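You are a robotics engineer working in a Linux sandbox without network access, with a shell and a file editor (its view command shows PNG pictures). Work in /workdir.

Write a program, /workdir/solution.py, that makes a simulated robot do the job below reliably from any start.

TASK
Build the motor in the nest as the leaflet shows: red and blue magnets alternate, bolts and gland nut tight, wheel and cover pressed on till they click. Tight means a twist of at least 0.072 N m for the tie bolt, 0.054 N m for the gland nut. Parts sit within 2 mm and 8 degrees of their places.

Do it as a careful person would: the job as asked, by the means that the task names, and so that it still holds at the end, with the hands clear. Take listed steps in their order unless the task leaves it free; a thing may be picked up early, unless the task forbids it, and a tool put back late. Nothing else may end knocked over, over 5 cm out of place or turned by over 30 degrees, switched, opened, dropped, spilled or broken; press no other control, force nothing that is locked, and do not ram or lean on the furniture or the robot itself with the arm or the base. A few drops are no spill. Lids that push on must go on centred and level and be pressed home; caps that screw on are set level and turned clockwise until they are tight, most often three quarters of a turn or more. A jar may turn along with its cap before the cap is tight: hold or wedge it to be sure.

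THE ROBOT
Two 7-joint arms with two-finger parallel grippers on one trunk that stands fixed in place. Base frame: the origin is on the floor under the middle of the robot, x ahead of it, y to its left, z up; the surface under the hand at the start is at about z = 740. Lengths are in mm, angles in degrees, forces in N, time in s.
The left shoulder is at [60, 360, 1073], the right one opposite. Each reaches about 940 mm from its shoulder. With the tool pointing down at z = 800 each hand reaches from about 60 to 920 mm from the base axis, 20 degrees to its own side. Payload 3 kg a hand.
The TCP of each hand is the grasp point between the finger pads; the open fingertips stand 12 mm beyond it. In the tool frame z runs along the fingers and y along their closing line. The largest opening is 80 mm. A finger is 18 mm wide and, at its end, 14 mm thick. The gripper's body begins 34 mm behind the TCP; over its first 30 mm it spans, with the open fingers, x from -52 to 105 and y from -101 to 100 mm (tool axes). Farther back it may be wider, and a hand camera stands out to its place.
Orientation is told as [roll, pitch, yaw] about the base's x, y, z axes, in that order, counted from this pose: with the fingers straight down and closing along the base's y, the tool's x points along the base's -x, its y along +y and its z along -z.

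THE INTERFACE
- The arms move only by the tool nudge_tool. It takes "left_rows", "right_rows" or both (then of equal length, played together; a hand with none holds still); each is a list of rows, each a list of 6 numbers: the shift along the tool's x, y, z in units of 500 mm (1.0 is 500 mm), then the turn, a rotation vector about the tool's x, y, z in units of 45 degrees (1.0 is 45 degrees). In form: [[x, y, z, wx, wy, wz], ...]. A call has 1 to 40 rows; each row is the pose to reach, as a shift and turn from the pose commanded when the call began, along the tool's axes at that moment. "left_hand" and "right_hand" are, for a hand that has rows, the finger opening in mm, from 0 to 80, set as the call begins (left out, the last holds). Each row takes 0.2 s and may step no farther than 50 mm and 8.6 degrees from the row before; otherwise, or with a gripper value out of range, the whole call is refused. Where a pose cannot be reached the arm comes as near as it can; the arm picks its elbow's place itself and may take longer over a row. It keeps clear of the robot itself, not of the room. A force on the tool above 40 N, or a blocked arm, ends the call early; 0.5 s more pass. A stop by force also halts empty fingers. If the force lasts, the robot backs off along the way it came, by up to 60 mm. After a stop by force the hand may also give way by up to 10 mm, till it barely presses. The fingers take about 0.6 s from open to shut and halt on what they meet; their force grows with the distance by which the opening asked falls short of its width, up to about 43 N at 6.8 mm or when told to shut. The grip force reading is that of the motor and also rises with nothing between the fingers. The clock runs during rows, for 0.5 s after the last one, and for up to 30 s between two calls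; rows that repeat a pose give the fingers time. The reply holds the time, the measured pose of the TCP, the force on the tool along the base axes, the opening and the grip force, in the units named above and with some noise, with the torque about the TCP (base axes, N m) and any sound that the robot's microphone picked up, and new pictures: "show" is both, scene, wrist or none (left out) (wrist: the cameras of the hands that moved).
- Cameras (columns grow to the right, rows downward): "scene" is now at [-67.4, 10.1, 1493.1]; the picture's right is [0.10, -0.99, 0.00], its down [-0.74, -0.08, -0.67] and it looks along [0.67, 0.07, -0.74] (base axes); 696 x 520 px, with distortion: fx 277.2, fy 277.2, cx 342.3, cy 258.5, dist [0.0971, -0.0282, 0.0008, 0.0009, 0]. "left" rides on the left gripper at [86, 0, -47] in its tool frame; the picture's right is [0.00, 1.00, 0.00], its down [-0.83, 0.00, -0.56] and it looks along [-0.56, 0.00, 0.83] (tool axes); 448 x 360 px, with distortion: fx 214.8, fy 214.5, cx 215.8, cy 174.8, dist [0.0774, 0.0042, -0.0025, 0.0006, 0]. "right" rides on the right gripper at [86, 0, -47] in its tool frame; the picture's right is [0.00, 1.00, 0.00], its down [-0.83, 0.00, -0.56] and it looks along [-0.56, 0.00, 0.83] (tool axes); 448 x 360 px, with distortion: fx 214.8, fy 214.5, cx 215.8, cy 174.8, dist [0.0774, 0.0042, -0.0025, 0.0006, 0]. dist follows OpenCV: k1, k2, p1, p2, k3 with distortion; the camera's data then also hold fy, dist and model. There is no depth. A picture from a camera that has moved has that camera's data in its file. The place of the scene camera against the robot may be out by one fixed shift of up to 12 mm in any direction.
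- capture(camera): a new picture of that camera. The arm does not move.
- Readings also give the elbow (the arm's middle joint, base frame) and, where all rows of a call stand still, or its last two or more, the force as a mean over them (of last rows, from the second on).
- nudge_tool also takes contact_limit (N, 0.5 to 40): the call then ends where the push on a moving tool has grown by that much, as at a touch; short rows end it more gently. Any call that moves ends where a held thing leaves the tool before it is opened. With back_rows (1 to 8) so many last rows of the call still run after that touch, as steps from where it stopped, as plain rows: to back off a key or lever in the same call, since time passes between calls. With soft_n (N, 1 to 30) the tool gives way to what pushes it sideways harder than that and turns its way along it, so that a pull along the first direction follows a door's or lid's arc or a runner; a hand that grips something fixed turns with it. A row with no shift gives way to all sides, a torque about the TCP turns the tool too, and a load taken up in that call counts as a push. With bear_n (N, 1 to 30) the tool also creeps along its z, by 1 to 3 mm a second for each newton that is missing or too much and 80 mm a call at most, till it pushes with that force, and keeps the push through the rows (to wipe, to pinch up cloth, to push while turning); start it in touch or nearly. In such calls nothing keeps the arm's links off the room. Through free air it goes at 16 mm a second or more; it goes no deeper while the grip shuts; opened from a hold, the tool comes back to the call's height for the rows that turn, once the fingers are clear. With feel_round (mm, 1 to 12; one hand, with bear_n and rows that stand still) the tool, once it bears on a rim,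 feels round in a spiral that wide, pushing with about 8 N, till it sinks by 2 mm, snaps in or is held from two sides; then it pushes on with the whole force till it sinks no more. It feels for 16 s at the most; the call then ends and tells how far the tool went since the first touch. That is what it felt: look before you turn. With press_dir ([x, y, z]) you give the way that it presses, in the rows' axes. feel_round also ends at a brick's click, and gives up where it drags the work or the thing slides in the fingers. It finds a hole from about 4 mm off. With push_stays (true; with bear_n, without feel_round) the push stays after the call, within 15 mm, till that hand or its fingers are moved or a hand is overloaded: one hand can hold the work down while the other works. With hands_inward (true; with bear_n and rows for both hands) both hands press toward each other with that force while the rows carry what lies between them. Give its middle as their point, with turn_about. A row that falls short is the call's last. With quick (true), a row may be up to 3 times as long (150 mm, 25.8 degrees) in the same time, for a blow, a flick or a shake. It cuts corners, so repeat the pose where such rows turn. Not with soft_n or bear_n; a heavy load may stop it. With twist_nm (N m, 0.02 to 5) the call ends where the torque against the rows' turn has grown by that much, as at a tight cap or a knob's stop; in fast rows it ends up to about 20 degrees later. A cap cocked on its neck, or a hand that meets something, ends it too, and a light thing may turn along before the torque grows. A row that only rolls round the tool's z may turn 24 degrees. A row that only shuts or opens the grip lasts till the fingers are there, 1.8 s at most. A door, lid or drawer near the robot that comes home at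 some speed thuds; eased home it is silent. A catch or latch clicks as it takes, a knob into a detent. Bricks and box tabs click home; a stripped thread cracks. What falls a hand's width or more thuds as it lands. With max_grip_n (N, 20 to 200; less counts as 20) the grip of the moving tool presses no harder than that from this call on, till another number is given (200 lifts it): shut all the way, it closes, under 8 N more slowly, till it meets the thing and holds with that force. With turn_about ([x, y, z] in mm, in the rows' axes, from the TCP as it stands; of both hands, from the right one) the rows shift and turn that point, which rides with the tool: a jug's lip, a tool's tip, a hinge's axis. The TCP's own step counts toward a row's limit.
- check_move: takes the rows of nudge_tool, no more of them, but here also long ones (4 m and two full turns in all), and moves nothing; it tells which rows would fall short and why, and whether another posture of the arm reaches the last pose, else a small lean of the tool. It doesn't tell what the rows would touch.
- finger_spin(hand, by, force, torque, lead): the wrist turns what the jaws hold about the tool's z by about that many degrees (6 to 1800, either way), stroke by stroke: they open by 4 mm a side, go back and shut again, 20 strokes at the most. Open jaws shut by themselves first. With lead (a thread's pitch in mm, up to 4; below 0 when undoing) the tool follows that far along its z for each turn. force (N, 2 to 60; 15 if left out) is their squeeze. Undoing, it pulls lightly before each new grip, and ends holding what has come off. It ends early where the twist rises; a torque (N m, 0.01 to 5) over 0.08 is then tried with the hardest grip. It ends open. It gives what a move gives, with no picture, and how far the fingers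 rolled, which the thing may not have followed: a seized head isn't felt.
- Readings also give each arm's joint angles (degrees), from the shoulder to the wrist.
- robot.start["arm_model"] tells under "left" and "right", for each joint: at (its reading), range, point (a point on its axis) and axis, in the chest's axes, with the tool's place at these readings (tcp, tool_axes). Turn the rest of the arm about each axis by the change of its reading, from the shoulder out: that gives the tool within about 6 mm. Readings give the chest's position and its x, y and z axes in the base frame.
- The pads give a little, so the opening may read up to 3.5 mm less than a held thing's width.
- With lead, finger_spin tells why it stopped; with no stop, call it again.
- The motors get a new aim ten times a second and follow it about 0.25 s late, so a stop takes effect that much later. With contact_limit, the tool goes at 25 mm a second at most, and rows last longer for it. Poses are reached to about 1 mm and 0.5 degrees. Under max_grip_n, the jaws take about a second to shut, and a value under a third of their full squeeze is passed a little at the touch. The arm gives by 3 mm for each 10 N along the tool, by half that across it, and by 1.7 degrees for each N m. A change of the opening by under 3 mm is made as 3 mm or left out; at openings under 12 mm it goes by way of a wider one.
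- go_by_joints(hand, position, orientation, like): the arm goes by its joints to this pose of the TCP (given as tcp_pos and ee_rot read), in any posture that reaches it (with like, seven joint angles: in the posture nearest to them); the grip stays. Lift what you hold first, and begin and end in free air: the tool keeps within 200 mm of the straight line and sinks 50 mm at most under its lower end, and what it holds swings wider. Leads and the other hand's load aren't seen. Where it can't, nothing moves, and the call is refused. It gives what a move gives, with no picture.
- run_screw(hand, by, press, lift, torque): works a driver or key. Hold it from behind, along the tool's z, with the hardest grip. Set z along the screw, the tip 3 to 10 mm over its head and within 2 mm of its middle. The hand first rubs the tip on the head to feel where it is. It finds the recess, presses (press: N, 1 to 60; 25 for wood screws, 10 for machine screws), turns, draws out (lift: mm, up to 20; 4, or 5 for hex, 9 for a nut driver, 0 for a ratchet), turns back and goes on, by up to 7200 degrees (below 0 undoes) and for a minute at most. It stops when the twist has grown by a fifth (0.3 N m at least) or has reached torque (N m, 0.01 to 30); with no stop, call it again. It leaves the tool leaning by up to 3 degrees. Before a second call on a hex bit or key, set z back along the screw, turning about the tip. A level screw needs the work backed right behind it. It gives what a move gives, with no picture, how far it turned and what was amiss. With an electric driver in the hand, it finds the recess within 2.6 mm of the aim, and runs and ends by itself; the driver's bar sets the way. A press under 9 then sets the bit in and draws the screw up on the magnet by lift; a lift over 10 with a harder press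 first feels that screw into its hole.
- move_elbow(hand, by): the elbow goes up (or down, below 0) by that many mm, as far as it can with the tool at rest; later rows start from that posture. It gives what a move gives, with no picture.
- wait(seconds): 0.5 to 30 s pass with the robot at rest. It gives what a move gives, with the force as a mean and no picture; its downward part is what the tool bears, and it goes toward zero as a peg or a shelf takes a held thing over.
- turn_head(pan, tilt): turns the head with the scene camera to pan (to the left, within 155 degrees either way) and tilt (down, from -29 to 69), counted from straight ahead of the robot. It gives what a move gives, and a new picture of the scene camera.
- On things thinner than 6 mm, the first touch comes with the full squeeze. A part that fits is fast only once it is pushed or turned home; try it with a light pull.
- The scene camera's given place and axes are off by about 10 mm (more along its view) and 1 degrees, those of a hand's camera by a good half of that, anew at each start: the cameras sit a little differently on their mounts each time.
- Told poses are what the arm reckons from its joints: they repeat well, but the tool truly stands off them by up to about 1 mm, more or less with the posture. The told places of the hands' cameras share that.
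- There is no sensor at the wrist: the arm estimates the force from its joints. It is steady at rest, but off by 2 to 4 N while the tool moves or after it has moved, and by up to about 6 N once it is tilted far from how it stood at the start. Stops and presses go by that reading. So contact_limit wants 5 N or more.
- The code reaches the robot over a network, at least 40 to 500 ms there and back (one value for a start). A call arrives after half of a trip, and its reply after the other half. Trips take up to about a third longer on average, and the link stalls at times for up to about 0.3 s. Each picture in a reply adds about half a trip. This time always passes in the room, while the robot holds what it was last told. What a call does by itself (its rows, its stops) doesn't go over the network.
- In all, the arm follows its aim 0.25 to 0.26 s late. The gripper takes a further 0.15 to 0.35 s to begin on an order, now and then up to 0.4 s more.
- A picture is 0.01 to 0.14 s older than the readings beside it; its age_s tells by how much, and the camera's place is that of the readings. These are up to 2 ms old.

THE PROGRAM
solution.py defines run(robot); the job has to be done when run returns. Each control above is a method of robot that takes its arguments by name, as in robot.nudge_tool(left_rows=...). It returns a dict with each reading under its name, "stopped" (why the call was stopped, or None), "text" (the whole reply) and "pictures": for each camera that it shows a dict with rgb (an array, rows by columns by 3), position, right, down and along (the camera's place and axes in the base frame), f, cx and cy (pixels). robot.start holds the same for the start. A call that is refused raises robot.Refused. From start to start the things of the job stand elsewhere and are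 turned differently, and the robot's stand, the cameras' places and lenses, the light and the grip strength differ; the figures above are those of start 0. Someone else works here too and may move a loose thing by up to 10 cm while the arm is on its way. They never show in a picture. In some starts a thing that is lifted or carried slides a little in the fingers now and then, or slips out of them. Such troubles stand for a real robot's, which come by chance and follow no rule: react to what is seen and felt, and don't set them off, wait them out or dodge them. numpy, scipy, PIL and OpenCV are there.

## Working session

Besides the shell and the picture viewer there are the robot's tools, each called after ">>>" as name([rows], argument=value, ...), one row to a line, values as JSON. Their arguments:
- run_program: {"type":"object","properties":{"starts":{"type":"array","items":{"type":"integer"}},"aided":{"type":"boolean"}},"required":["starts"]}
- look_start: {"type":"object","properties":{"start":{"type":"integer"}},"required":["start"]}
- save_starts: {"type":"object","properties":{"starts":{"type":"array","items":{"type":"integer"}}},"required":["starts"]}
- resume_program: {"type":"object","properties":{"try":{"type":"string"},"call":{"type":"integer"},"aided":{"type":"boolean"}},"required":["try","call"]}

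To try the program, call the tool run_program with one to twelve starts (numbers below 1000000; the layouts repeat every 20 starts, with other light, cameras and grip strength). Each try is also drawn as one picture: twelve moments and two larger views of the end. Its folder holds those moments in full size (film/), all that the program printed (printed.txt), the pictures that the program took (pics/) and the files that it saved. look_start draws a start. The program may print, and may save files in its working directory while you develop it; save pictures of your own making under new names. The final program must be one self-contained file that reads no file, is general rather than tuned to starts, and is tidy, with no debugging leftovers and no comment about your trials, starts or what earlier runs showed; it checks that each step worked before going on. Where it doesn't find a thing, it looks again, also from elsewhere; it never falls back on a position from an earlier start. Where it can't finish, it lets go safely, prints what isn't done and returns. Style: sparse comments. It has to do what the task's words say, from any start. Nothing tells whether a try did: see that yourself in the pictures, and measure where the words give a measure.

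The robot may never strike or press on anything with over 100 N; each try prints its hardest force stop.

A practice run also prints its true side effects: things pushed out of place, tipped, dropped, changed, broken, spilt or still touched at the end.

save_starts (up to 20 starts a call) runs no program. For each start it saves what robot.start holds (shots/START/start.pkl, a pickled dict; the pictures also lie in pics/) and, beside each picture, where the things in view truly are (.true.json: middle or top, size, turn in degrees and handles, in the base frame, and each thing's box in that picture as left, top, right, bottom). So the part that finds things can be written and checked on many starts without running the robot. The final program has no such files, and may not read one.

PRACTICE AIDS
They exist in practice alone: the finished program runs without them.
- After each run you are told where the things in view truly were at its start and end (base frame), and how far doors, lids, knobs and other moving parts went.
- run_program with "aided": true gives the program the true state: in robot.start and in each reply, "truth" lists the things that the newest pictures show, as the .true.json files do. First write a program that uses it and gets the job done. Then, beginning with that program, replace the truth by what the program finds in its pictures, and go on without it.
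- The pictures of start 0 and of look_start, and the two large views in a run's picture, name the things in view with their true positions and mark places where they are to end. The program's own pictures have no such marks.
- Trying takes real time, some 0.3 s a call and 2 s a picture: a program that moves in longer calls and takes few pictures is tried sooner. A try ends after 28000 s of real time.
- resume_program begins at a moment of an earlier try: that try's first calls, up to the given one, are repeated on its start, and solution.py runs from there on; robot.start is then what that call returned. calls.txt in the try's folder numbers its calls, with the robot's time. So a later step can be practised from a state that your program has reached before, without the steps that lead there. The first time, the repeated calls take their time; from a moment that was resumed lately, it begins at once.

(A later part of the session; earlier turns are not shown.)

View /tmp/a.png

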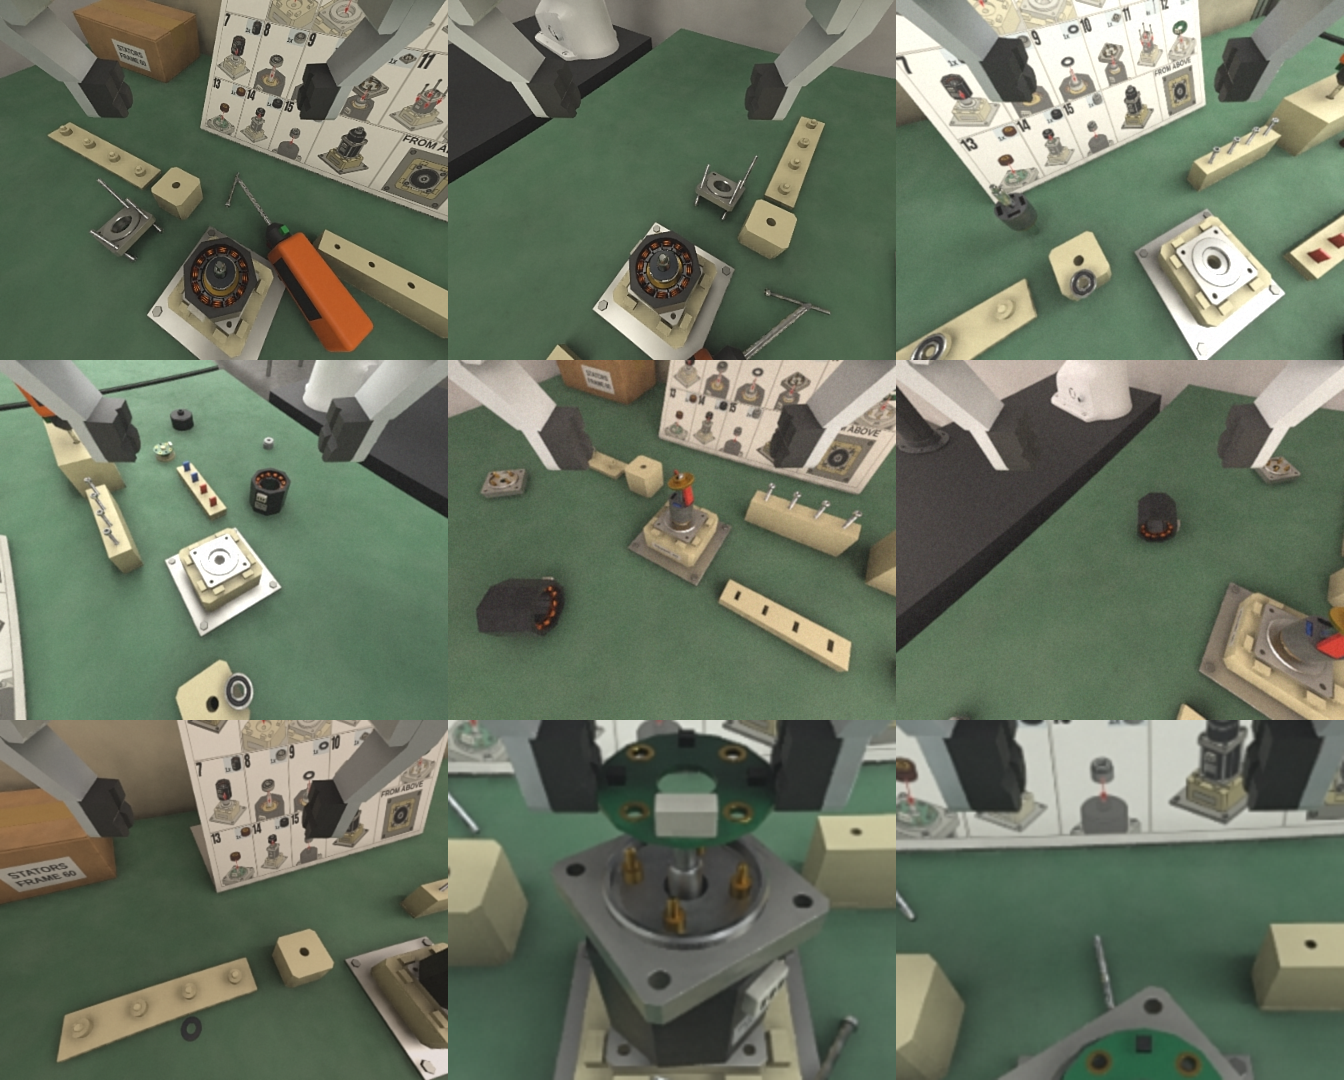

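```bash
cd /workdir; ls -la dev; wc -l dev/*.py; cat dev/v1_geom.py
```

```text
total 41460
drwxr-xr-x 3 agent agent     4096 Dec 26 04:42 .
drwxr-xr-x 7 agent agent     4096 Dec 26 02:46 ..
-rw-r--r-- 1 agent agent     2838 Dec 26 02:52 base.py
-rw-r--r-- 1 agent agent     2361 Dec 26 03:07 dv.py
-rw-r--r-- 1 agent agent     1252 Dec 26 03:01 e1.py
-rw-r--r-- 1 agent agent      457 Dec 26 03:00 fix16.pkl
-rw-r--r-- 1 agent agent     2790 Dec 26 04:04 h_dev.py
-rw-r--r-- 1 agent agent      655 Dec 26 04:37 lg.py
-rw-r--r-- 1 agent agent      999 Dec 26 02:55 meas.py
-rw-r--r-- 1 agent agent      541 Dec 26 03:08 mk.py
-rw-r--r-- 1 agent agent     1242 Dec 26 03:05 nests.pkl
drwxr-xr-x 2 agent agent     4096 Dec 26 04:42 old
-rw-r--r-- 1 agent agent     2020 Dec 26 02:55 qcal.py
-rw-r--r-- 1 agent agent      632 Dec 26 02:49 sheet.py
-rw-r--r-- 1 agent agent 31156029 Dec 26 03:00 survey.pkl
-rw-r--r-- 1 agent agent 11144007 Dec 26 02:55 survey2.pkl
-rw-r--r-- 1 agent agent     1304 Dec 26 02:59 t1.py
-rw-r--r-- 1 agent agent     1218 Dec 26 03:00 t2.py
-rw-r--r-- 1 agent agent     1798 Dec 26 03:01 t3.py
-rw-r--r-- 1 agent agent     1164 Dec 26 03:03 t4.py
-rw-r--r-- 1 agent agent     1658 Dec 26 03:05 t5.py
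-rw-r--r-- 1 agent agent      682 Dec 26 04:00 t6.py
-rw-r--r-- 1 agent agent    17569 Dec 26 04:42 v1_geom.py
-rw-r--r-- 1 agent agent     3780 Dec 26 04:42 v2_parts.py
-rw-r--r-- 1 agent agent     8805 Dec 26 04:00 v3_arm.py
-rw-r--r-- 1 agent agent    10308 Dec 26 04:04 v4_job.py
-rw-r--r-- 1 agent agent     2704 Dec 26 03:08 v5_skills.py
-rw-r--r-- 1 agent agent     5371 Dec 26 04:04 x.py
-rw-r--r-- 1 agent agent     2726 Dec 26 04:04 x1.py
-rw-r--r-- 1 agent agent     2645 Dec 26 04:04 x2.py
   53 dev/base.py
   37 dev/dv.py
   21 dev/e1.py
   42 dev/h_dev.py
   15 dev/lg.py
   17 dev/meas.py
   11 dev/mk.py
   39 dev/qcal.py
   12 dev/sheet.py
   26 dev/t1.py
   15 dev/t2.py
   30 dev/t3.py
   16 dev/t4.py
   25 dev/t5.py
    7 dev/t6.py
  408 dev/v1_geom.py
   56 dev/v2_parts.py
  191 dev/v3_arm.py
  202 dev/v4_job.py
   54 dev/v5_skills.py
   83 dev/x.py
   42 dev/x1.py
   41 dev/x2.py
 1443 total
"""Builds the brushless motor in its nest, following the leaflet's steps."""
import functools
import itertools

import cv2
import numpy as np
from scipy.optimize import least_squares
from scipy.spatial.transform import Rotation


# ---------------------------------------------------------------- poses

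def pose(x=0.0, y=0.0, z=0.0, yaw=0.0, roll=0.0, pitch=0.0):
    T = np.eye(4)
    T[:3, :3] = Rotation.from_euler("xyz", [roll, pitch, yaw], degrees=True).as_matrix()
    T[:3, 3] = x, y, z
    return T


def twist(v):
    """Pose from a shift and a rotation vector in degrees."""
    T = np.eye(4)
    T[:3, :3] = Rotation.from_rotvec(v[3:6], degrees=True).as_matrix()
    T[:3, 3] = v[:3]
    return T


def untwist(T):
    return np.r_[T[:3, 3], Rotation.from_matrix(T[:3, :3]).as_rotvec(degrees=True)]


def inv(T):
    out = np.eye(4)
    out[:3, :3] = T[:3, :3].T
    out[:3, 3] = -T[:3, :3].T @ T[:3, 3]
    return out


def apply(T, points):
    return np.asarray(points, float) @ T[:3, :3].T + T[:3, 3]


def shifted(T, x=0.0, y=0.0, z=0.0):
    out = T.copy()
    out[:3, 3] += x, y, z
    return out


def wrap(angle, period=360.0):
    return (angle + period / 2) % period - period / 2


def yaw_of(T):
    return np.degrees(np.arctan2(-T[0, 1], T[1, 1]))


def tilt_of(T):
    return np.degrees(np.arccos(np.clip(T[2, 2], -1, 1)))


def apart(A, B):
    return float(np.hypot(*(A[:2, 3] - B[:2, 3])))


DOWN = np.diag([-1.0, 1.0, -1.0, 1.0])


# ---------------------------------------------------------------- shapes

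class Disc:
    def __init__(self, r, x=0.0, y=0.0):
        self.r, self.c = r, np.array([x, y], float)
        a = np.arange(20) * np.pi / 10
        self.p = self.c + r * np.c_[np.cos(a), np.sin(a)]

    def outside(self, q):
        return np.hypot(q[..., 0] - self.c[0], q[..., 1] - self.c[1]) - self.r

    def rim(self, step):
        n = 4 * max(3, int(np.pi * self.r / step / 2))
        a = (np.arange(n) + 0.5) * 2 * np.pi / n
        out = np.c_[np.cos(a), np.sin(a)]
        return self.c + self.r * out, out

    def sides(self, eye):
        d = eye[:2] - self.c
        if np.hypot(*d) < 1.2 * self.r:
            return np.zeros((0, 2)), np.zeros((0, 2))
        a = np.arctan2(d[1], d[0]) + np.arccos(self.r / np.hypot(*d)) * np.array([-1, 1])
        out = np.c_[np.cos(a), np.sin(a)]
        return self.c + self.r * out, out


class Poly:
    """Convex outline, corners given anticlockwise."""

    def __init__(self, corners):
        self.p = np.array(corners, float)
        self.d = np.roll(self.p, -1, 0) - self.p
        self.n = np.c_[self.d[:, 1], -self.d[:, 0]] / np.linalg.norm(self.d, axis=1)[:, None]
        self.h = (self.n * self.p).sum(1)
        self.c = self.p.mean(0)
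        self.r = np.linalg.norm(self.p - self.c, axis=1).max()

    def outside(self, q):
        return (q[..., :2] @ self.n.T - self.h).max(-1)

    def rim(self, step):
        points, out = [], []
        for p, d, n in zip(self.p, self.d, self.n):
            length = np.hypot(*d)
            k = max(1, int((length - 1.5) / step))
            along = 0.5 + (np.arange(k) - (k - 1) / 2) * step / length
            points.append(p + along[:, None] * d)
            out.append(np.tile(n, (k, 1)))
        return np.vstack(points), np.vstack(out)

    def sides(self, eye):
        front = self.n @ eye[:2] > self.h
        edge = front != np.roll(front, 1)
        out = self.n + np.roll(self.n, 1, 0)
        return self.p[edge], (out / np.linalg.norm(out, axis=1)[:, None])[edge]


def box(a, b, x=0.0, y=0.0, cut=0.0):
    """Rectangle of half sizes a, b, its corners cut by that much."""
    if not cut:
        return Poly([(x + a, y - b), (x + a, y + b), (x - a, y + b), (x - a, y - b)])
    quarter = [(a, b - cut), (a - cut, b)]
    half = quarter + [(-u, v) for u, v in quarter[::-1]]
    return Poly(np.array(half + [(-u, -v) for u, v in half]) + (x, y))


def hull(points):
    return Poly(cv2.convexHull(np.round(points[:, :2], 1).astype(np.float32))[:, 0])


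class Slab:
    """An upright prism. show: its edges worth matching (top, sides, bottom, holes' rims above and under)."""

    def __init__(self, outline, z0, z1, show="", holes=()):
        self.outline, self.z0, self.z1, self.show = outline, z0, z1, show
        self.holes = [h if isinstance(h, tuple) else (h, z0 - 1, z1 + 1) for h in holes]
        self.points = np.array([(x, y, z) for z in (z0, z1) for x, y in outline.p])

    def distance(self, q):
        return np.maximum(self.outline.outside(q), np.maximum(self.z0 - q[..., 2], q[..., 2] - self.z1))

    def hides(self, points, eye, grow):
        ray = eye - points + 1e-6
        offset, flat = points[:, :2] - self.outline.c, (ray[:, :2] ** 2).sum(1)
        middle = -(offset * ray[:, :2]).sum(1) / flat
        half = np.sqrt(np.maximum(middle ** 2 - ((offset ** 2).sum(1) - (self.outline.r + grow) ** 2) / flat, 0))
        levels = (np.array([self.z0 + 0.1, self.z1 - 0.1]) - points[:, 2:]) / ray[:, 2:]
        near = np.maximum(np.maximum(levels.min(1), middle - half), 0.003)
        far = np.minimum(np.minimum(levels.max(1), middle + half), 1.0)
        hidden = far > near
        if hidden.any():
            t = near[hidden, None] + (far - near)[hidden, None] * np.linspace(0.01, 0.99, 11)
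            q = points[hidden, None] + t[..., None] * ray[hidden, None]
            inside = self.outline.outside(q) < grow
            for hole, low, high in self.holes:
                inside &= ~((hole.outside(q) < -grow) & (q[..., 2] >= low) & (q[..., 2] <= high))
            hidden[hidden] = inside.any(1)
        return hidden


class Shape:
    """A thing made of slabs, with further marks (outline, z) on its faces."""

    def __init__(self, *slabs, marks=(), step=1.2):
        self.slabs, self.step = slabs, step
        rims = list(marks)
        for s in slabs:
            rims += [(s.outline, z) for key, z in (("t", s.z1), ("b", s.z0)) if key in s.show]
            rims += [(h[0], z) for key, z in (("h", s.z1), ("u", s.z0)) if key in s.show for h in s.holes
                     if h[1] < z < h[2]]
        self.rims = []
        for outline, z in rims:
            p, out = outline.rim(step)
            zero = np.zeros(len(p))
            self.rims.append((np.c_[p, zero + z], np.c_[-out[:, 1], out[:, 0], zero], np.c_[out, zero]))
        self.points = np.vstack([s.points for s in slabs])
        self.height = self.points[:, 2].max()
        self.middle = (self.points.min(0) + self.points.max(0)) / 2
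        self.radius = np.linalg.norm(self.points - self.middle, axis=1).max()

    def distance(self, q):
        return np.min([s.distance(q) for s in self.slabs], 0)

    def hides(self, points, eye, grow):
        return np.any([s.hides(points, eye, grow) for s in self.slabs], 0)

    def edges(self, eye):
        """Points, tangents, outward normals and curve numbers of the edges seen from eye."""
        curves = list(self.rims)
        for s in self.slabs:
            if "s" in s.show:
                p, out = s.outline.sides(eye)
                z = np.arange(s.z0 + 1, s.z1 - 0.5, 1.5 * self.step)
                n = len(p) * len(z)
                curves.append((np.c_[np.repeat(p, len(z), 0), np.tile(z, len(p))], np.tile([0, 0, 1.0], (n, 1)),
                               np.c_[np.repeat(out, len(z), 0), np.zeros(n)]))
        ids = np.concatenate([np.full(len(c[0]), i) for i, c in enumerate(curves)])
        P, T, N = (np.vstack([c[k] for c in curves]) for k in range(3))
        seen = ~self.hides(P, eye, -0.25)
        return P[seen], T[seen], N[seen], ids[seen]


@functools.lru_cache(None)
def fingers_shape(gap):
    """The fingers in the tool's frame, as far as they hide things from the hand's camera."""
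    return Shape(*(Slab(box(a, b, 0, side * (gap / 2 + b + inset)), z0, z1)
                   for side in (-1, 1) for a, b, inset, z0, z1 in ((10, 8.5, -1, -12, 12.5), (11.5, 13, 0, -36, -10))))


# ---------------------------------------------------------------- pictures

class View:
    """One picture; told is the camera's pose as reported, camera the corrected one."""

    def __init__(self, picture, fix=np.eye(4), tool=None, gap=None):
        self.rgb = picture["rgb"]
        self.image = self.rgb.astype(np.float32)
        self.f = np.array([picture["f"], picture.get("fy", picture["f"])])
        self.c = np.array([picture["cx"], picture["cy"]])
        self.dist = np.array(picture.get("dist", np.zeros(5)), float)
        self.told = np.eye(4)
        axes = np.array([picture["right"], picture["down"], picture["along"]]).T
        self.told[:3, :3] = Rotation.from_matrix(axes).as_matrix()
        self.told[:3, 3] = picture["position"]
        self.camera, self.tool, self.gap = self.told @ fix, tool, gap
        self.size = np.array(self.rgb.shape[1::-1])
        self._fields = {}
        grey = self.image.mean(2)
        self.noise = max(0.4, 1.48 * np.median(np.abs(cv2.Laplacian(grey, cv2.CV_32F))) / 3.0)

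    def pixels(self, q):
        """Pixels of points given in the camera's frame."""
        depth = np.maximum(q[..., 2], 1e-3)
        x, y = np.clip(q[..., 0] / depth, -1.9, 1.9), np.clip(q[..., 1] / depth, -1.9, 1.9)
        k1, k2, p1, p2, k3 = self.dist
        r2 = np.minimum(x * x + y * y, 2.6)
        g = 1 + r2 * (k1 + r2 * (k2 + r2 * k3))
        return np.stack([x * g + 2 * p1 * x * y + p2 * (r2 + 2 * x * x),
                         y * g + p1 * (r2 + 2 * y * y) + 2 * p2 * x * y], -1) * self.f + self.c

    def project(self, points):
        return self.pixels(apply(inv(self.camera), points))

    def on_level(self, uv, z):
        K = np.array([[self.f[0], 0, self.c[0]], [0, self.f[1], self.c[1]], [0, 0, 1]])
        n = cv2.undistortPoints(np.asarray(uv, float).reshape(-1, 1, 2), K, self.dist).reshape(-1, 2)
        rays = np.c_[n, np.ones(len(n))] @ self.camera[:3, :3].T
        return self.camera[:3, 3] + rays * (z - self.camera[2, 3]) / np.minimum(rays[:, 2:], -1e-3)

    def within(self, uv, border=3):
        return ((uv >= border) & (uv <= self.size - 1 - border)).all(-1)

    def outline(self, things, grow=0):
        """Mask of the pixels that these (shape, pose) cover, grown by that many pixels."""
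        mask = np.zeros(self.rgb.shape[:2], np.uint8)
        for shape, T in things:
            for slab in shape.slabs:
                q = apply(inv(self.camera) @ T, np.vstack([slab.points, (slab.points + np.roll(slab.points, 1, 0)) / 2]))
                if (q[:, 2] > 5).sum() > 2:
                    uv = np.round(8 * self.pixels(q[q[:, 2] > 5])).astype(np.int32)
                    cv2.fillConvexPoly(mask, cv2.convexHull(uv), 1, shift=3)
        brush = np.ones((2 * abs(grow) + 1,) * 2, np.uint8)
        return (cv2.dilate if grow > 0 else cv2.erode)(mask, brush) > 0

    def field(self, blur):
        """Edge strength by direction, as a vector at twice the edge's angle, of length below 1."""
        if blur not in self._fields:
            soft = cv2.GaussianBlur(self.image, (0, 0), blur)
            gx, gy = (cv2.Sobel(soft, cv2.CV_32F, *d, ksize=3) / 8 for d in ((1, 0), (0, 1)))
            xx, yy, xy = (gx * gx).mean(2), (gy * gy).mean(2), (gx * gy).mean(2)
            level = (0.03 * soft.mean(2) + 1.0) / np.hypot(blur, 1.0) + 0.7 * self.noise / blur ** 2
            self._fields[blur] = np.dstack([xx - yy, 2 * xy]) / (xx + yy + level ** 2)[..., None]
        return self._fields[blur]


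def sample(image, uv):
    flat = uv.reshape(-1, uv.shape[-2], 2).astype(np.float32)
    out = cv2.remap(image, flat, None, cv2.INTER_LINEAR, borderMode=cv2.BORDER_REPLICATE)
    return out.reshape(uv.shape[:-1] + image.shape[2:])


def unhidden(view, points, others=()):
    """Which points (base frame) neither the fingers nor the other things hide."""
    seen = np.ones(len(points), bool)
    if view.tool is not None:
        others = [*others, (fingers_shape(round(view.gap)), view.tool)]
    for shape, T in others:
        back = inv(T)
        q, eye = apply(back, points), apply(back, view.camera[:3, 3])
        ray = (q - eye) / np.linalg.norm(q - eye, axis=1)[:, None]
        near = np.linalg.norm(np.cross(shape.middle - eye, ray), axis=1) < shape.radius + 1
        if near.any():
            seen[near] &= ~shape.hides(q[near], eye, 0.6)
    return seen


def visible_edges(view, shape, Q, others):
    """The edges that show with the shape at Q (camera frame): points, outward normals, curves, pixels, pixel normals."""
    P, T, N, ids = shape.edges(inv(Q)[:3, 3])
    uv = view.pixels(apply(Q, P))
    d = view.pixels(apply(Q, P + 0.1 * T)) - uv
    n = np.c_[d[:, 1], -d[:, 0]] / (np.linalg.norm(d, axis=1)[:, None] + 1e-9)
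    keep = view.within(uv) & unhidden(view, apply(view.camera @ Q, P), others)
    return P[keep], N[keep], ids[keep], uv[keep], n[keep]


def nearest_edges(view, uv, n, window):
    """Offset along n to the best edge within the window, and a weight from its contrast."""
    steps = np.arange(-window - 1.5, window + 1.51, 0.5)
    t = np.c_[-n[:, 1], n[:, 0]]
    line = uv[:, None] + steps[None, :, None] * n[:, None]
    profile = sum(sample(view.image, line + k * t[:, None]) for k in (-1.2, -0.4, 0.4, 1.2)) / 4
    slope = (profile[:, 4:] + 2 * profile[:, 3:-1] - 2 * profile[:, 1:-3] - profile[:, :-4]) / 4
    g = np.sqrt((slope ** 2).mean(2))
    at = steps[3:-3]
    mid = g[:, 1:-1]
    peaks = np.where((mid >= g[:, :-2]) & (mid >= g[:, 2:]), mid, 0)
    k = (np.sqrt(peaks) * np.exp(-0.5 * (at / (0.7 * window)) ** 2)).argmax(1)
    i = np.arange(len(k))
    a, b, c = g[i, k], g[i, k + 1], g[i, k + 2]
    offset = at[k] + 0.25 * (a - c) / np.minimum(a - 2 * b + c, -1e-6)
    level = 0.035 * profile.mean((1, 2)) + 0.8 * view.noise + 0.5
    strength = peaks[i, k] ** 2
    return np.clip(offset, -window - 1, window + 1), strength / (strength + level ** 2)


class Fit:
    def __init__(self, x, score, count, spread):
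        self.x, self.score, self.count, self.spread = x, score, count, spread


def refine(views, shape, place, x0, sigma, others=(), windows=(4, 3, 2, 1.5, 1.5), start=None, slack=0.3):
    """Fits the numbers x, where place(x, view) is the shape's pose in the camera's frame, to the pictures' edges.

    x0 and sigma are the prior; each curve may also grow or shrink by about slack mm."""
    x0, sigma = np.array(x0, float), np.array(sigma, float)
    x = x0.copy() if start is None else np.array(start, float)
    m, curves = len(x), len(shape.rims) + len(shape.slabs)
    grown = np.zeros(curves)
    prior = np.r_[1 / sigma ** 2, np.full(curves, 1 / slack ** 2)]
    for window in windows:
        rows = []
        for view in views:
            Q = place(x, view)
            P, N, ids, _, n = visible_edges(view, shape, Q, others)
            if len(P) < 4:
                continue
            P = P + N * grown[ids, None]
            uv = view.pixels(apply(Q, P))
            J = np.zeros((len(P), m + curves))
            for k in range(m):
                moved = view.pixels(apply(place(x + 0.01 * np.eye(m)[k], view), P))
                J[:, k] = ((moved - uv) * n).sum(1) / 0.01
            J[np.arange(len(P)), m + ids] = ((view.pixels(apply(Q, P + 0.01 * N)) - uv) * n).sum(1) / 0.01
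            rows.append((J, *nearest_edges(view, uv, n, window)))
        if not rows:
            return Fit(x, 0.0, 0, sigma)
        J, r, w = (np.concatenate(c) for c in zip(*rows))
        step = np.zeros(m + curves)
        for scale in (0.6, 0.4, 0.3):
            weight = w / (1 + ((r - J @ step) / (scale * window)) ** 2) ** 2
            H = J.T @ (J * weight[:, None]) + np.diag(prior)
            step = np.linalg.solve(H, J.T @ (weight * r) - prior * np.r_[x - x0, grown])
        x, grown = x + step[:m], grown + step[m:]
    score = float(np.mean(w * np.exp(-0.5 * ((r - J @ step) / 0.7) ** 2)))
    fit = Fit(x, score, len(r), np.sqrt(np.diag(np.linalg.inv(H))[:m]))
    fit.grown = grown
    return fit


def lattice(span, step, heights=(0.0,)):
    g = np.arange(-int(span / step), int(span / step) + 1) * step
    return np.array([(x, y, z) for x in g for y in g for z in heights], float)


def scan(views, shape, poses, shifts, others=(), blur=1.2, most=140):
    """For each pose the shift at which the shape's edges match the pictures best: [(score, pose)], best first."""
    found = []
    for T in poses:
        total, weight = 0.0, 1e-6
        for view in views:
            back = inv(view.camera)
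            P, _, _, _, n = visible_edges(view, shape, back @ T, others)
            if len(P) < 12:
                continue
            pick = np.linspace(0, len(P) - 1, min(most, len(P))).astype(int)
            uv = view.pixels(apply(back @ T, P[pick])[None] + (shifts @ back[:3, :3].T)[:, None])
            along = np.c_[n[pick, 0] ** 2 - n[pick, 1] ** 2, 2 * n[pick, 0] * n[pick, 1]]
            total = total + len(P) * ((sample(view.field(blur), uv) * along).sum(-1) * view.within(uv, 1)).mean(1)
            weight += len(P)
        found.append((float(np.max(total) / weight), shifted(T, *shifts[np.argmax(total)])))
    return sorted(found, key=lambda f: -f[0])


def settle(views, shape, T, sigma, others=(), **options):
    """The shape's pose near T as the pictures show it; sigma is the doubt in shift and turn about its middle."""
    middle = pose(*apply(T, shape.middle))
    moved = lambda x: middle @ twist(x) @ inv(middle) @ T
    fit = refine(views, shape, lambda x, view: inv(view.camera) @ moved(x), np.zeros(6), sigma, others, **options)
    fit.pose = moved(fit.x)
    return fit
```

```bash
cd /workdir; cat dev/v2_parts.py dev/v3_arm.py
```

```text
# ---------------------------------------------------------------- the kit (mm; z = 0 is a thing's underside)

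def corners(d):
    return [(d, d), (-d, d), (-d, -d), (d, -d)]


BOLT_HOLES = corners(23.5)
SLOTS = [(11.8, 0.0), (0.0, 11.8), (-11.8, 0.0), (0.0, -11.8)]

NEST = Shape(Slab(box(61, 61), 0, 6, "t"),
             Slab(box(42.5, 42.5, cut=6), 6, 40, "ts", [(Disc(19.5), 36.2, 41), Disc(5.3)]),
             *(Slab(box(*((4.6, 6.5, s * 35, t * 20.7) if k else (6.5, 4.6, t * 20.7, s * 35))), 40, 45)
               for k in (0, 1) for s in (-1, 1) for t in (-1, 1)),
             marks=[(Disc(19.5), 40), (Disc(5.3), 36.2)], step=2.0)
FLANGE = Shape(Slab(box(30, 30, cut=3), 3, 10, "ts", [(Disc(13.2), 6, 11), Disc(7)]),
               Slab(Disc(24.7), 10, 13.5, "", [Disc(13.6)]),
               marks=[(Disc(14.2), 13.5), (Disc(7.1), 6), (Disc(24), 13.7), *((Disc(2.2, *c), 10) for c in BOLT_HOLES)])
SHIELD = Shape(Slab(box(30, 30, cut=3), 0, 12.3, "ts", [Disc(6)]),
               Slab(Disc(23.9), 12.3, 16.2, "th", [Disc(21.6)]),
               *(Slab(Disc(2.6, *c), 12.3, 17) for c in corners(11.3)),
               *(Slab(Disc(1.3, *c), 17, 23.5) for c in corners(11.3)),
               marks=[(Disc(6), 12.5), *((Disc(2.55, *c), 12.3) for c in BOLT_HOLES)])
ROTOR = Shape(Slab(Disc(4.8), 0, 43, "sb"), Slab(Disc(16.4), 43, 76.5, "ts"), Slab(Disc(4.8), 76.5, 107, "s"),
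              Slab(Disc(3), 107, 115),
              marks=[(box(6.2, 2.2, x, y) if y else box(2.2, 6.2, x, y), 76.7) for x, y in SLOTS], step=1.0)
STATOR = Shape(Slab(box(29.7, 29.7, cut=17), 0, 52, "tsbh", [Disc(24.8)]), Slab(Disc(24.8), 4, 44, "", [Disc(17.5)]),
               Slab(box(2, 8, -32), 30, 42), step=1.6)
BEARING = Shape(Slab(Disc(12.8), 0, 8, "tb", [Disc(5)]), marks=[(Disc(10.7), 8), (Disc(6.9), 8), (Disc(4.9), 8)])
RING = Shape(Slab(Disc(16), 0.3, 3, "tb"), Slab(Disc(8), 3, 7.8, "th", [Disc(4.9)]))
WASHER = Shape(Slab(Disc(12), 0, 1.4, "t", [Disc(5.3)]))
MAGNET = Shape(Slab(box(6, 2), 0, 29.5, "ts"), step=0.7)
BOLT = Shape(Slab(Disc(2.4), 0, 66, "s"), Slab(Disc(4.4), 66, 70, "tsb"), step=0.7)
BOARD = Shape(Slab(Disc(20.3), 0, 1.6, "t", [Disc(6.5)]), Slab(box(2.8, 6.2, -16), 1.6, 7.6, "t"),
              marks=[(Disc(3.1, *c), 1.6) for c in corners(11.3)])
WHEEL = Shape(Slab(Disc(12), 0, 9, "tsb"), Slab(Disc(6.5), 9, 10, "h", [Disc(3)]), step=1.0)
COVER = Shape(Slab(Disc(26.6), 0, 21.3, "tsb"), Slab(Disc(25), 21.3, 23), Slab(Disc(7.5), 23, 32, "th", [Disc(4.8)]),
              step=1.6)
NUT = Shape(Slab(Disc(11.8), 0, 11, "sb"), Slab(Disc(11), 11, 15, "th", [Disc(3.8)]), step=1.0)
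DRIVER = Shape(Slab(Disc(3), 0, 85, "s"), Slab(Disc(13), 85, 109), Slab(box(4, 5, -24), 95, 109),
               Slab(box(21, 21, cut=3), 109, 221, "s"), step=1.6,
               marks=[(box(5, 1), 221), (box(1, 5), 221)])

# Fixtures in the nest's frame.
TRAY = Shape(Slab(box(22, 110, 80, 298), 0, 8, "t"),
             *(Slab(Disc(r, 80, y), 8, z) for y in (211, 269, 327, 385) for r, z in ((8, 16.8), (4.4, 24))), step=4)
MAGNET_RACK = Shape(Slab(box(16, 72, -50, -170), 0, 16, "t"), step=4)
BOLT_RACK = Shape(Slab(box(14, 72, 105, -145), 0, 46, "t"), step=4)
TOOL_STAND = Shape(Slab(box(35, 95, 100, -350), 0, 70, "t"), step=4)
ROTOR_STAND = Shape(Slab(box(26, 26, 75, 125, cut=5), 0, 44, "th", [Disc(5.3, 75, 125)]), step=2)
BOARD_STAND = Shape(Slab(Disc(21, -35, -310), 0, 6), Slab(Disc(9, -35, -310), 6, 16.8))
FIXTURES = [NEST, TRAY, MAGNET_RACK, BOLT_RACK, TOOL_STAND, ROTOR_STAND, BOARD_STAND]
KEEP_OFF = Shape(Slab(Disc(17, 100, -395), 0, 198), Slab(box(100, 130, 395, 450), 0, 110),
                 Slab(box(900, 50, 0, 705), 0, 900), Slab(box(50, 900, 525, 0), 0, 900),
                 *(Slab(box(60, 245, 255 + 13 * k, 0), 0, 20 * k + 15) for k in range(13)))


# ---------------------------------------------------------------- arms

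TABLE = 740.0
TIP = 12.0
MOUNT = pose(85.8, 0, -47.3) @ pose(yaw=90, roll=-34.27)
WRIST_BACK, WRIST_OUT, STRETCH = 207.0, 88.0, 712.0


def hand_points():
    """Points on the underside of the hand, in the tool's frame."""
    def sheet(xs, ys, z):
        return [(x, y, z) for x in xs for y in ys]
    ring = [(48 * np.cos(a), 48 * np.sin(a), -100) for a in np.arange(0, 6.28, 0.3)]
    return np.array(sheet((-22, -11, 0, 11, 22), np.linspace(-101, 101, 21), -34)
                    + sheet((-32, -42, -52), (-20, -10, 0, 10, 20), -34)
                    + sheet((72, 83, 94, 105), (-16, -5, 5, 16), -33) + sheet((35, 47, 60), (-6, 6), -58) + ring, float)


HAND = hand_points()


def finger_points(gap):
    return np.array([(x, side * (gap / 2 + y), z) for side in (-1, 1) for x in (-9, 0, 9)
                     for y, z in ((0, TIP), (7, TIP), (14, TIP), (20, -8), (26, -24))])


def tool_at(x, y, z, yaw=0.0):
    return pose(x, y, z, yaw) @ DOWN


class Arm:
    """One arm. Its poses are in the frame that its camera's reported place defines."""

    def __init__(self, robot, side):
        self.robot, self.side = robot, side
        self.sign = 1 if side == "left" else -1
        start = robot.start
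        model = start["arm_model"][side]
        chest, axes = np.array(start["chest position"]), np.array(start["chest axes"])
        self.pivots, self.axes = chest + model["point"] @ axes, model["axis"] @ axes
        self.zero, self.limits, self.shoulder = np.array(model["at"]), np.array(model["range"]).T, self.pivots[0]
        self.end = pose(*chest + model["tcp"] @ axes)
        self.end[:3, :3] = Rotation.from_matrix((model["tool_axes"] @ axes).T).as_matrix()
        self.fix, self.bias, self.calibrated = np.eye(4), np.zeros(3), False
        self.holding = None
        self.read(start)
        self.aim = self.told.copy()
        self.opening = self.gap

    def read(self, reply):
        key = self.side + "_"
        roll, pitch, yaw = reply[key + "ee_rot"]
        self.told = pose(*reply[key + "tcp_pos"], yaw, roll, pitch) @ DOWN
        self.force = np.array(reply[key + "contact_force"], float)
        self.gap, self.joints = reply[key + "finger_gap"], np.array(reply[key + "joint angles"])
        self.reply = reply
        return reply

    @property
    def tool(self):
        return shifted(self.told, *-self.bias)

    @property
    def target(self):
        return shifted(self.aim, *-self.bias)

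    def call(self, name, **arguments):
        """A control that leaves the arm where it has come to."""
        reply = self.read(getattr(self.robot, name)(**arguments))
        self.aim = self.told.copy()
        return reply

    def chain(self, joints):
        """The tool's pose and the joints' pivots and axes at these angles."""
        turns = Rotation.from_rotvec(self.axes * (joints - self.zero)[:, None], degrees=True).as_matrix()
        T, pivots, axes = np.eye(4), [], []
        for turn, pivot, axis in zip(turns, self.pivots, self.axes):
            pivots.append(apply(T, pivot))
            axes.append(T[:3, :3] @ axis)
            T = T @ np.block([[turn, (pivot - turn @ pivot)[:, None]], [0, 0, 0, 1]])
        return T @ self.end, np.array(pivots), np.array(axes)

    def posture(self, T):
        """Joint angles for this pose with the elbow well up, or None."""
        ahead = -self.sign * self.bearing(T)
        joints = easy = np.array([ahead, 10, 0, 115, 0, 60, np.clip(self.swing(T), -190, 100)])
        stiff = np.array([0.3, 0.1, 2.0, 0.1, 0.5, 0.1, 0.02])
        for _ in range(40):
            now, pivots, axes = self.chain(joints)
            J = np.vstack([np.radians(np.cross(axes, now[:3, 3] - pivots)).T, 4 * axes.T])
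            error = np.r_[T[:3, 3] - now[:3, 3], 4 * untwist(T @ inv(now))[3:]]
            step = np.linalg.solve(J.T @ J + np.diag(0.002 * stiff + 0.02), J.T @ error + 0.002 * stiff * (easy - joints))
            joints = np.clip(joints + step / max(1, np.abs(step).max() / 25), self.limits[0] + 6, self.limits[1] - 6)
            if np.abs(step).max() < 0.3:
                break
        return joints if np.linalg.norm(error) < 3 else None

    def bearing(self, T):
        d = T[:2, 3] - self.shoulder[:2]
        return np.degrees(np.arctan2(d[1], d[0]))

    def swing(self, T):
        """The last joint's angle for this pose, about: it can go from -209 to 119."""
        return wrap(self.sign * (yaw_of(T) - self.bearing(T)) + 45) - 45

    def wrist(self, T):
        axis = T[:3, 2]
        centre = T[:3, 3] - WRIST_BACK * axis
        back = self.shoulder - centre
        back -= (back @ axis) * axis
        return centre + WRIST_OUT * back / np.linalg.norm(back)

    def stretch(self, T):
        return float(np.linalg.norm(self.wrist(T) - self.shoulder))

    def reaches(self, T, spare=0.0):
        return 290 < self.stretch(T) < STRETCH - spare and -197 < self.swing(T) < 108

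    def drawn_in(self, T, spare=8.0):
        """The pose, moved level toward the shoulder as far as the reach demands."""
        back = np.r_[self.shoulder[:2] - T[:2, 3], 0]
        for _ in range(4):
            T = shifted(T, *back / np.linalg.norm(back) * max(0.0, self.stretch(T) - STRETCH + spare))
        return T

    def between(self, A, B, step=40.0, turn=7.5):
        """Poses from A to B, turning the way that the wrist allows."""
        spin = self.sign * (self.swing(B) - self.swing(A)) + self.bearing(B) - self.bearing(A)
        lean_a, lean_b = (untwist(pose(yaw=-yaw_of(T)) @ T @ DOWN)[3:] for T in (A, B))
        if abs(wrap(spin)) < 30 and abs(spin) > 180:
            spin = wrap(spin)
        angle = abs(spin) + np.linalg.norm(lean_b - lean_a)
        n = int(max(1, np.ceil(np.linalg.norm(B[:3, 3] - A[:3, 3]) / step), np.ceil(angle / turn)))
        return [pose(*A[:3, 3] + s * (B[:3, 3] - A[:3, 3]), yaw_of(A) + s * spin)
                @ twist(np.r_[0, 0, 0, lean_a + s * (lean_b - lean_a)]) @ DOWN for s in np.arange(1, n + 1) / n]

    def play(self, poses, gap=None, rest=0, show=False, **options):
        """Runs through the poses; returns the reason if the arm was stopped on the way."""
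        poses = [shifted(T, *self.bias) for T in poses]
        poses += [poses[-1]] * rest
        if gap is not None:
            self.opening = options[self.side + "_hand"] = float(np.clip(gap, 0, 80))
        while poses:
            steps = [untwist(inv(self.aim) @ T) for T in poses[:40]]
            n = next((i for i, s in enumerate(steps) if np.linalg.norm(s[3:]) > 120), len(steps))
            if show and n == len(poses):
                options["show"] = "wrist"
            options[self.side + "_rows"] = [[float(v) for v in np.r_[s[:3] / 500, s[3:] / 45]] for s in steps[:n]]
            reply = self.read(self.robot.nudge_tool(**options))
            options.pop(self.side + "_hand", None)
            self.aim, poses = poses[n - 1], poses[n:]
            if reply["stopped"]:
                self.aim = self.told.copy()
                return reply["stopped"]
            if np.linalg.norm(self.aim[:3, 3] - self.told[:3, 3]) > 16:
                self.aim = self.told.copy()
                return "fell short"
        if rest >= 2 and np.linalg.norm(self.force) < 5 and not any(key.endswith(("_n", "_limit")) for key in options):
            self.aim = self.aim @ twist(untwist(inv(self.aim) @ self.told) * (0.8, 0.8, 0.8, 0.5, 0.5, 0.5))
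        return None

    def move(self, *targets, step=40.0, turn=7.5, **options):
        poses, last = [], self.target
        for T in targets:
            poses += self.between(last, T, step, turn)
            last = T
        return self.play(poses, **options)

    def swing_to(self, T):
        """Goes to T by the joints, which also puts the elbow up again."""
        joints = self.posture(T)
        goal = shifted(T, *self.bias)
        angles = Rotation.from_matrix((goal @ DOWN)[:3, :3]).as_euler("xyz", degrees=True)
        return self.call("go_by_joints", hand=self.side, position=goal[:3, 3].tolist(), orientation=angles.tolist(),
                         like=joints.tolist())["stopped"]

    def grip(self, gap, rest=3, **options):
        return self.play([self.target], gap=gap, rest=rest, **options)

    def view(self):
        """The picture that came with the last reply, or a new one."""
        pictures = self.reply.get("pictures") or {}
        if self.side in pictures:
            view = View(pictures[self.side], self.fix, gap=self.gap)
            view.tool = view.told @ inv(MOUNT)
            self.bias += (0.6 if self.calibrated else 1.0) * (self.told[:3, 3] - view.tool[:3, 3] - self.bias)
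            return view
        self.play([self.target], rest=2, show=True)
        return self.view()
```

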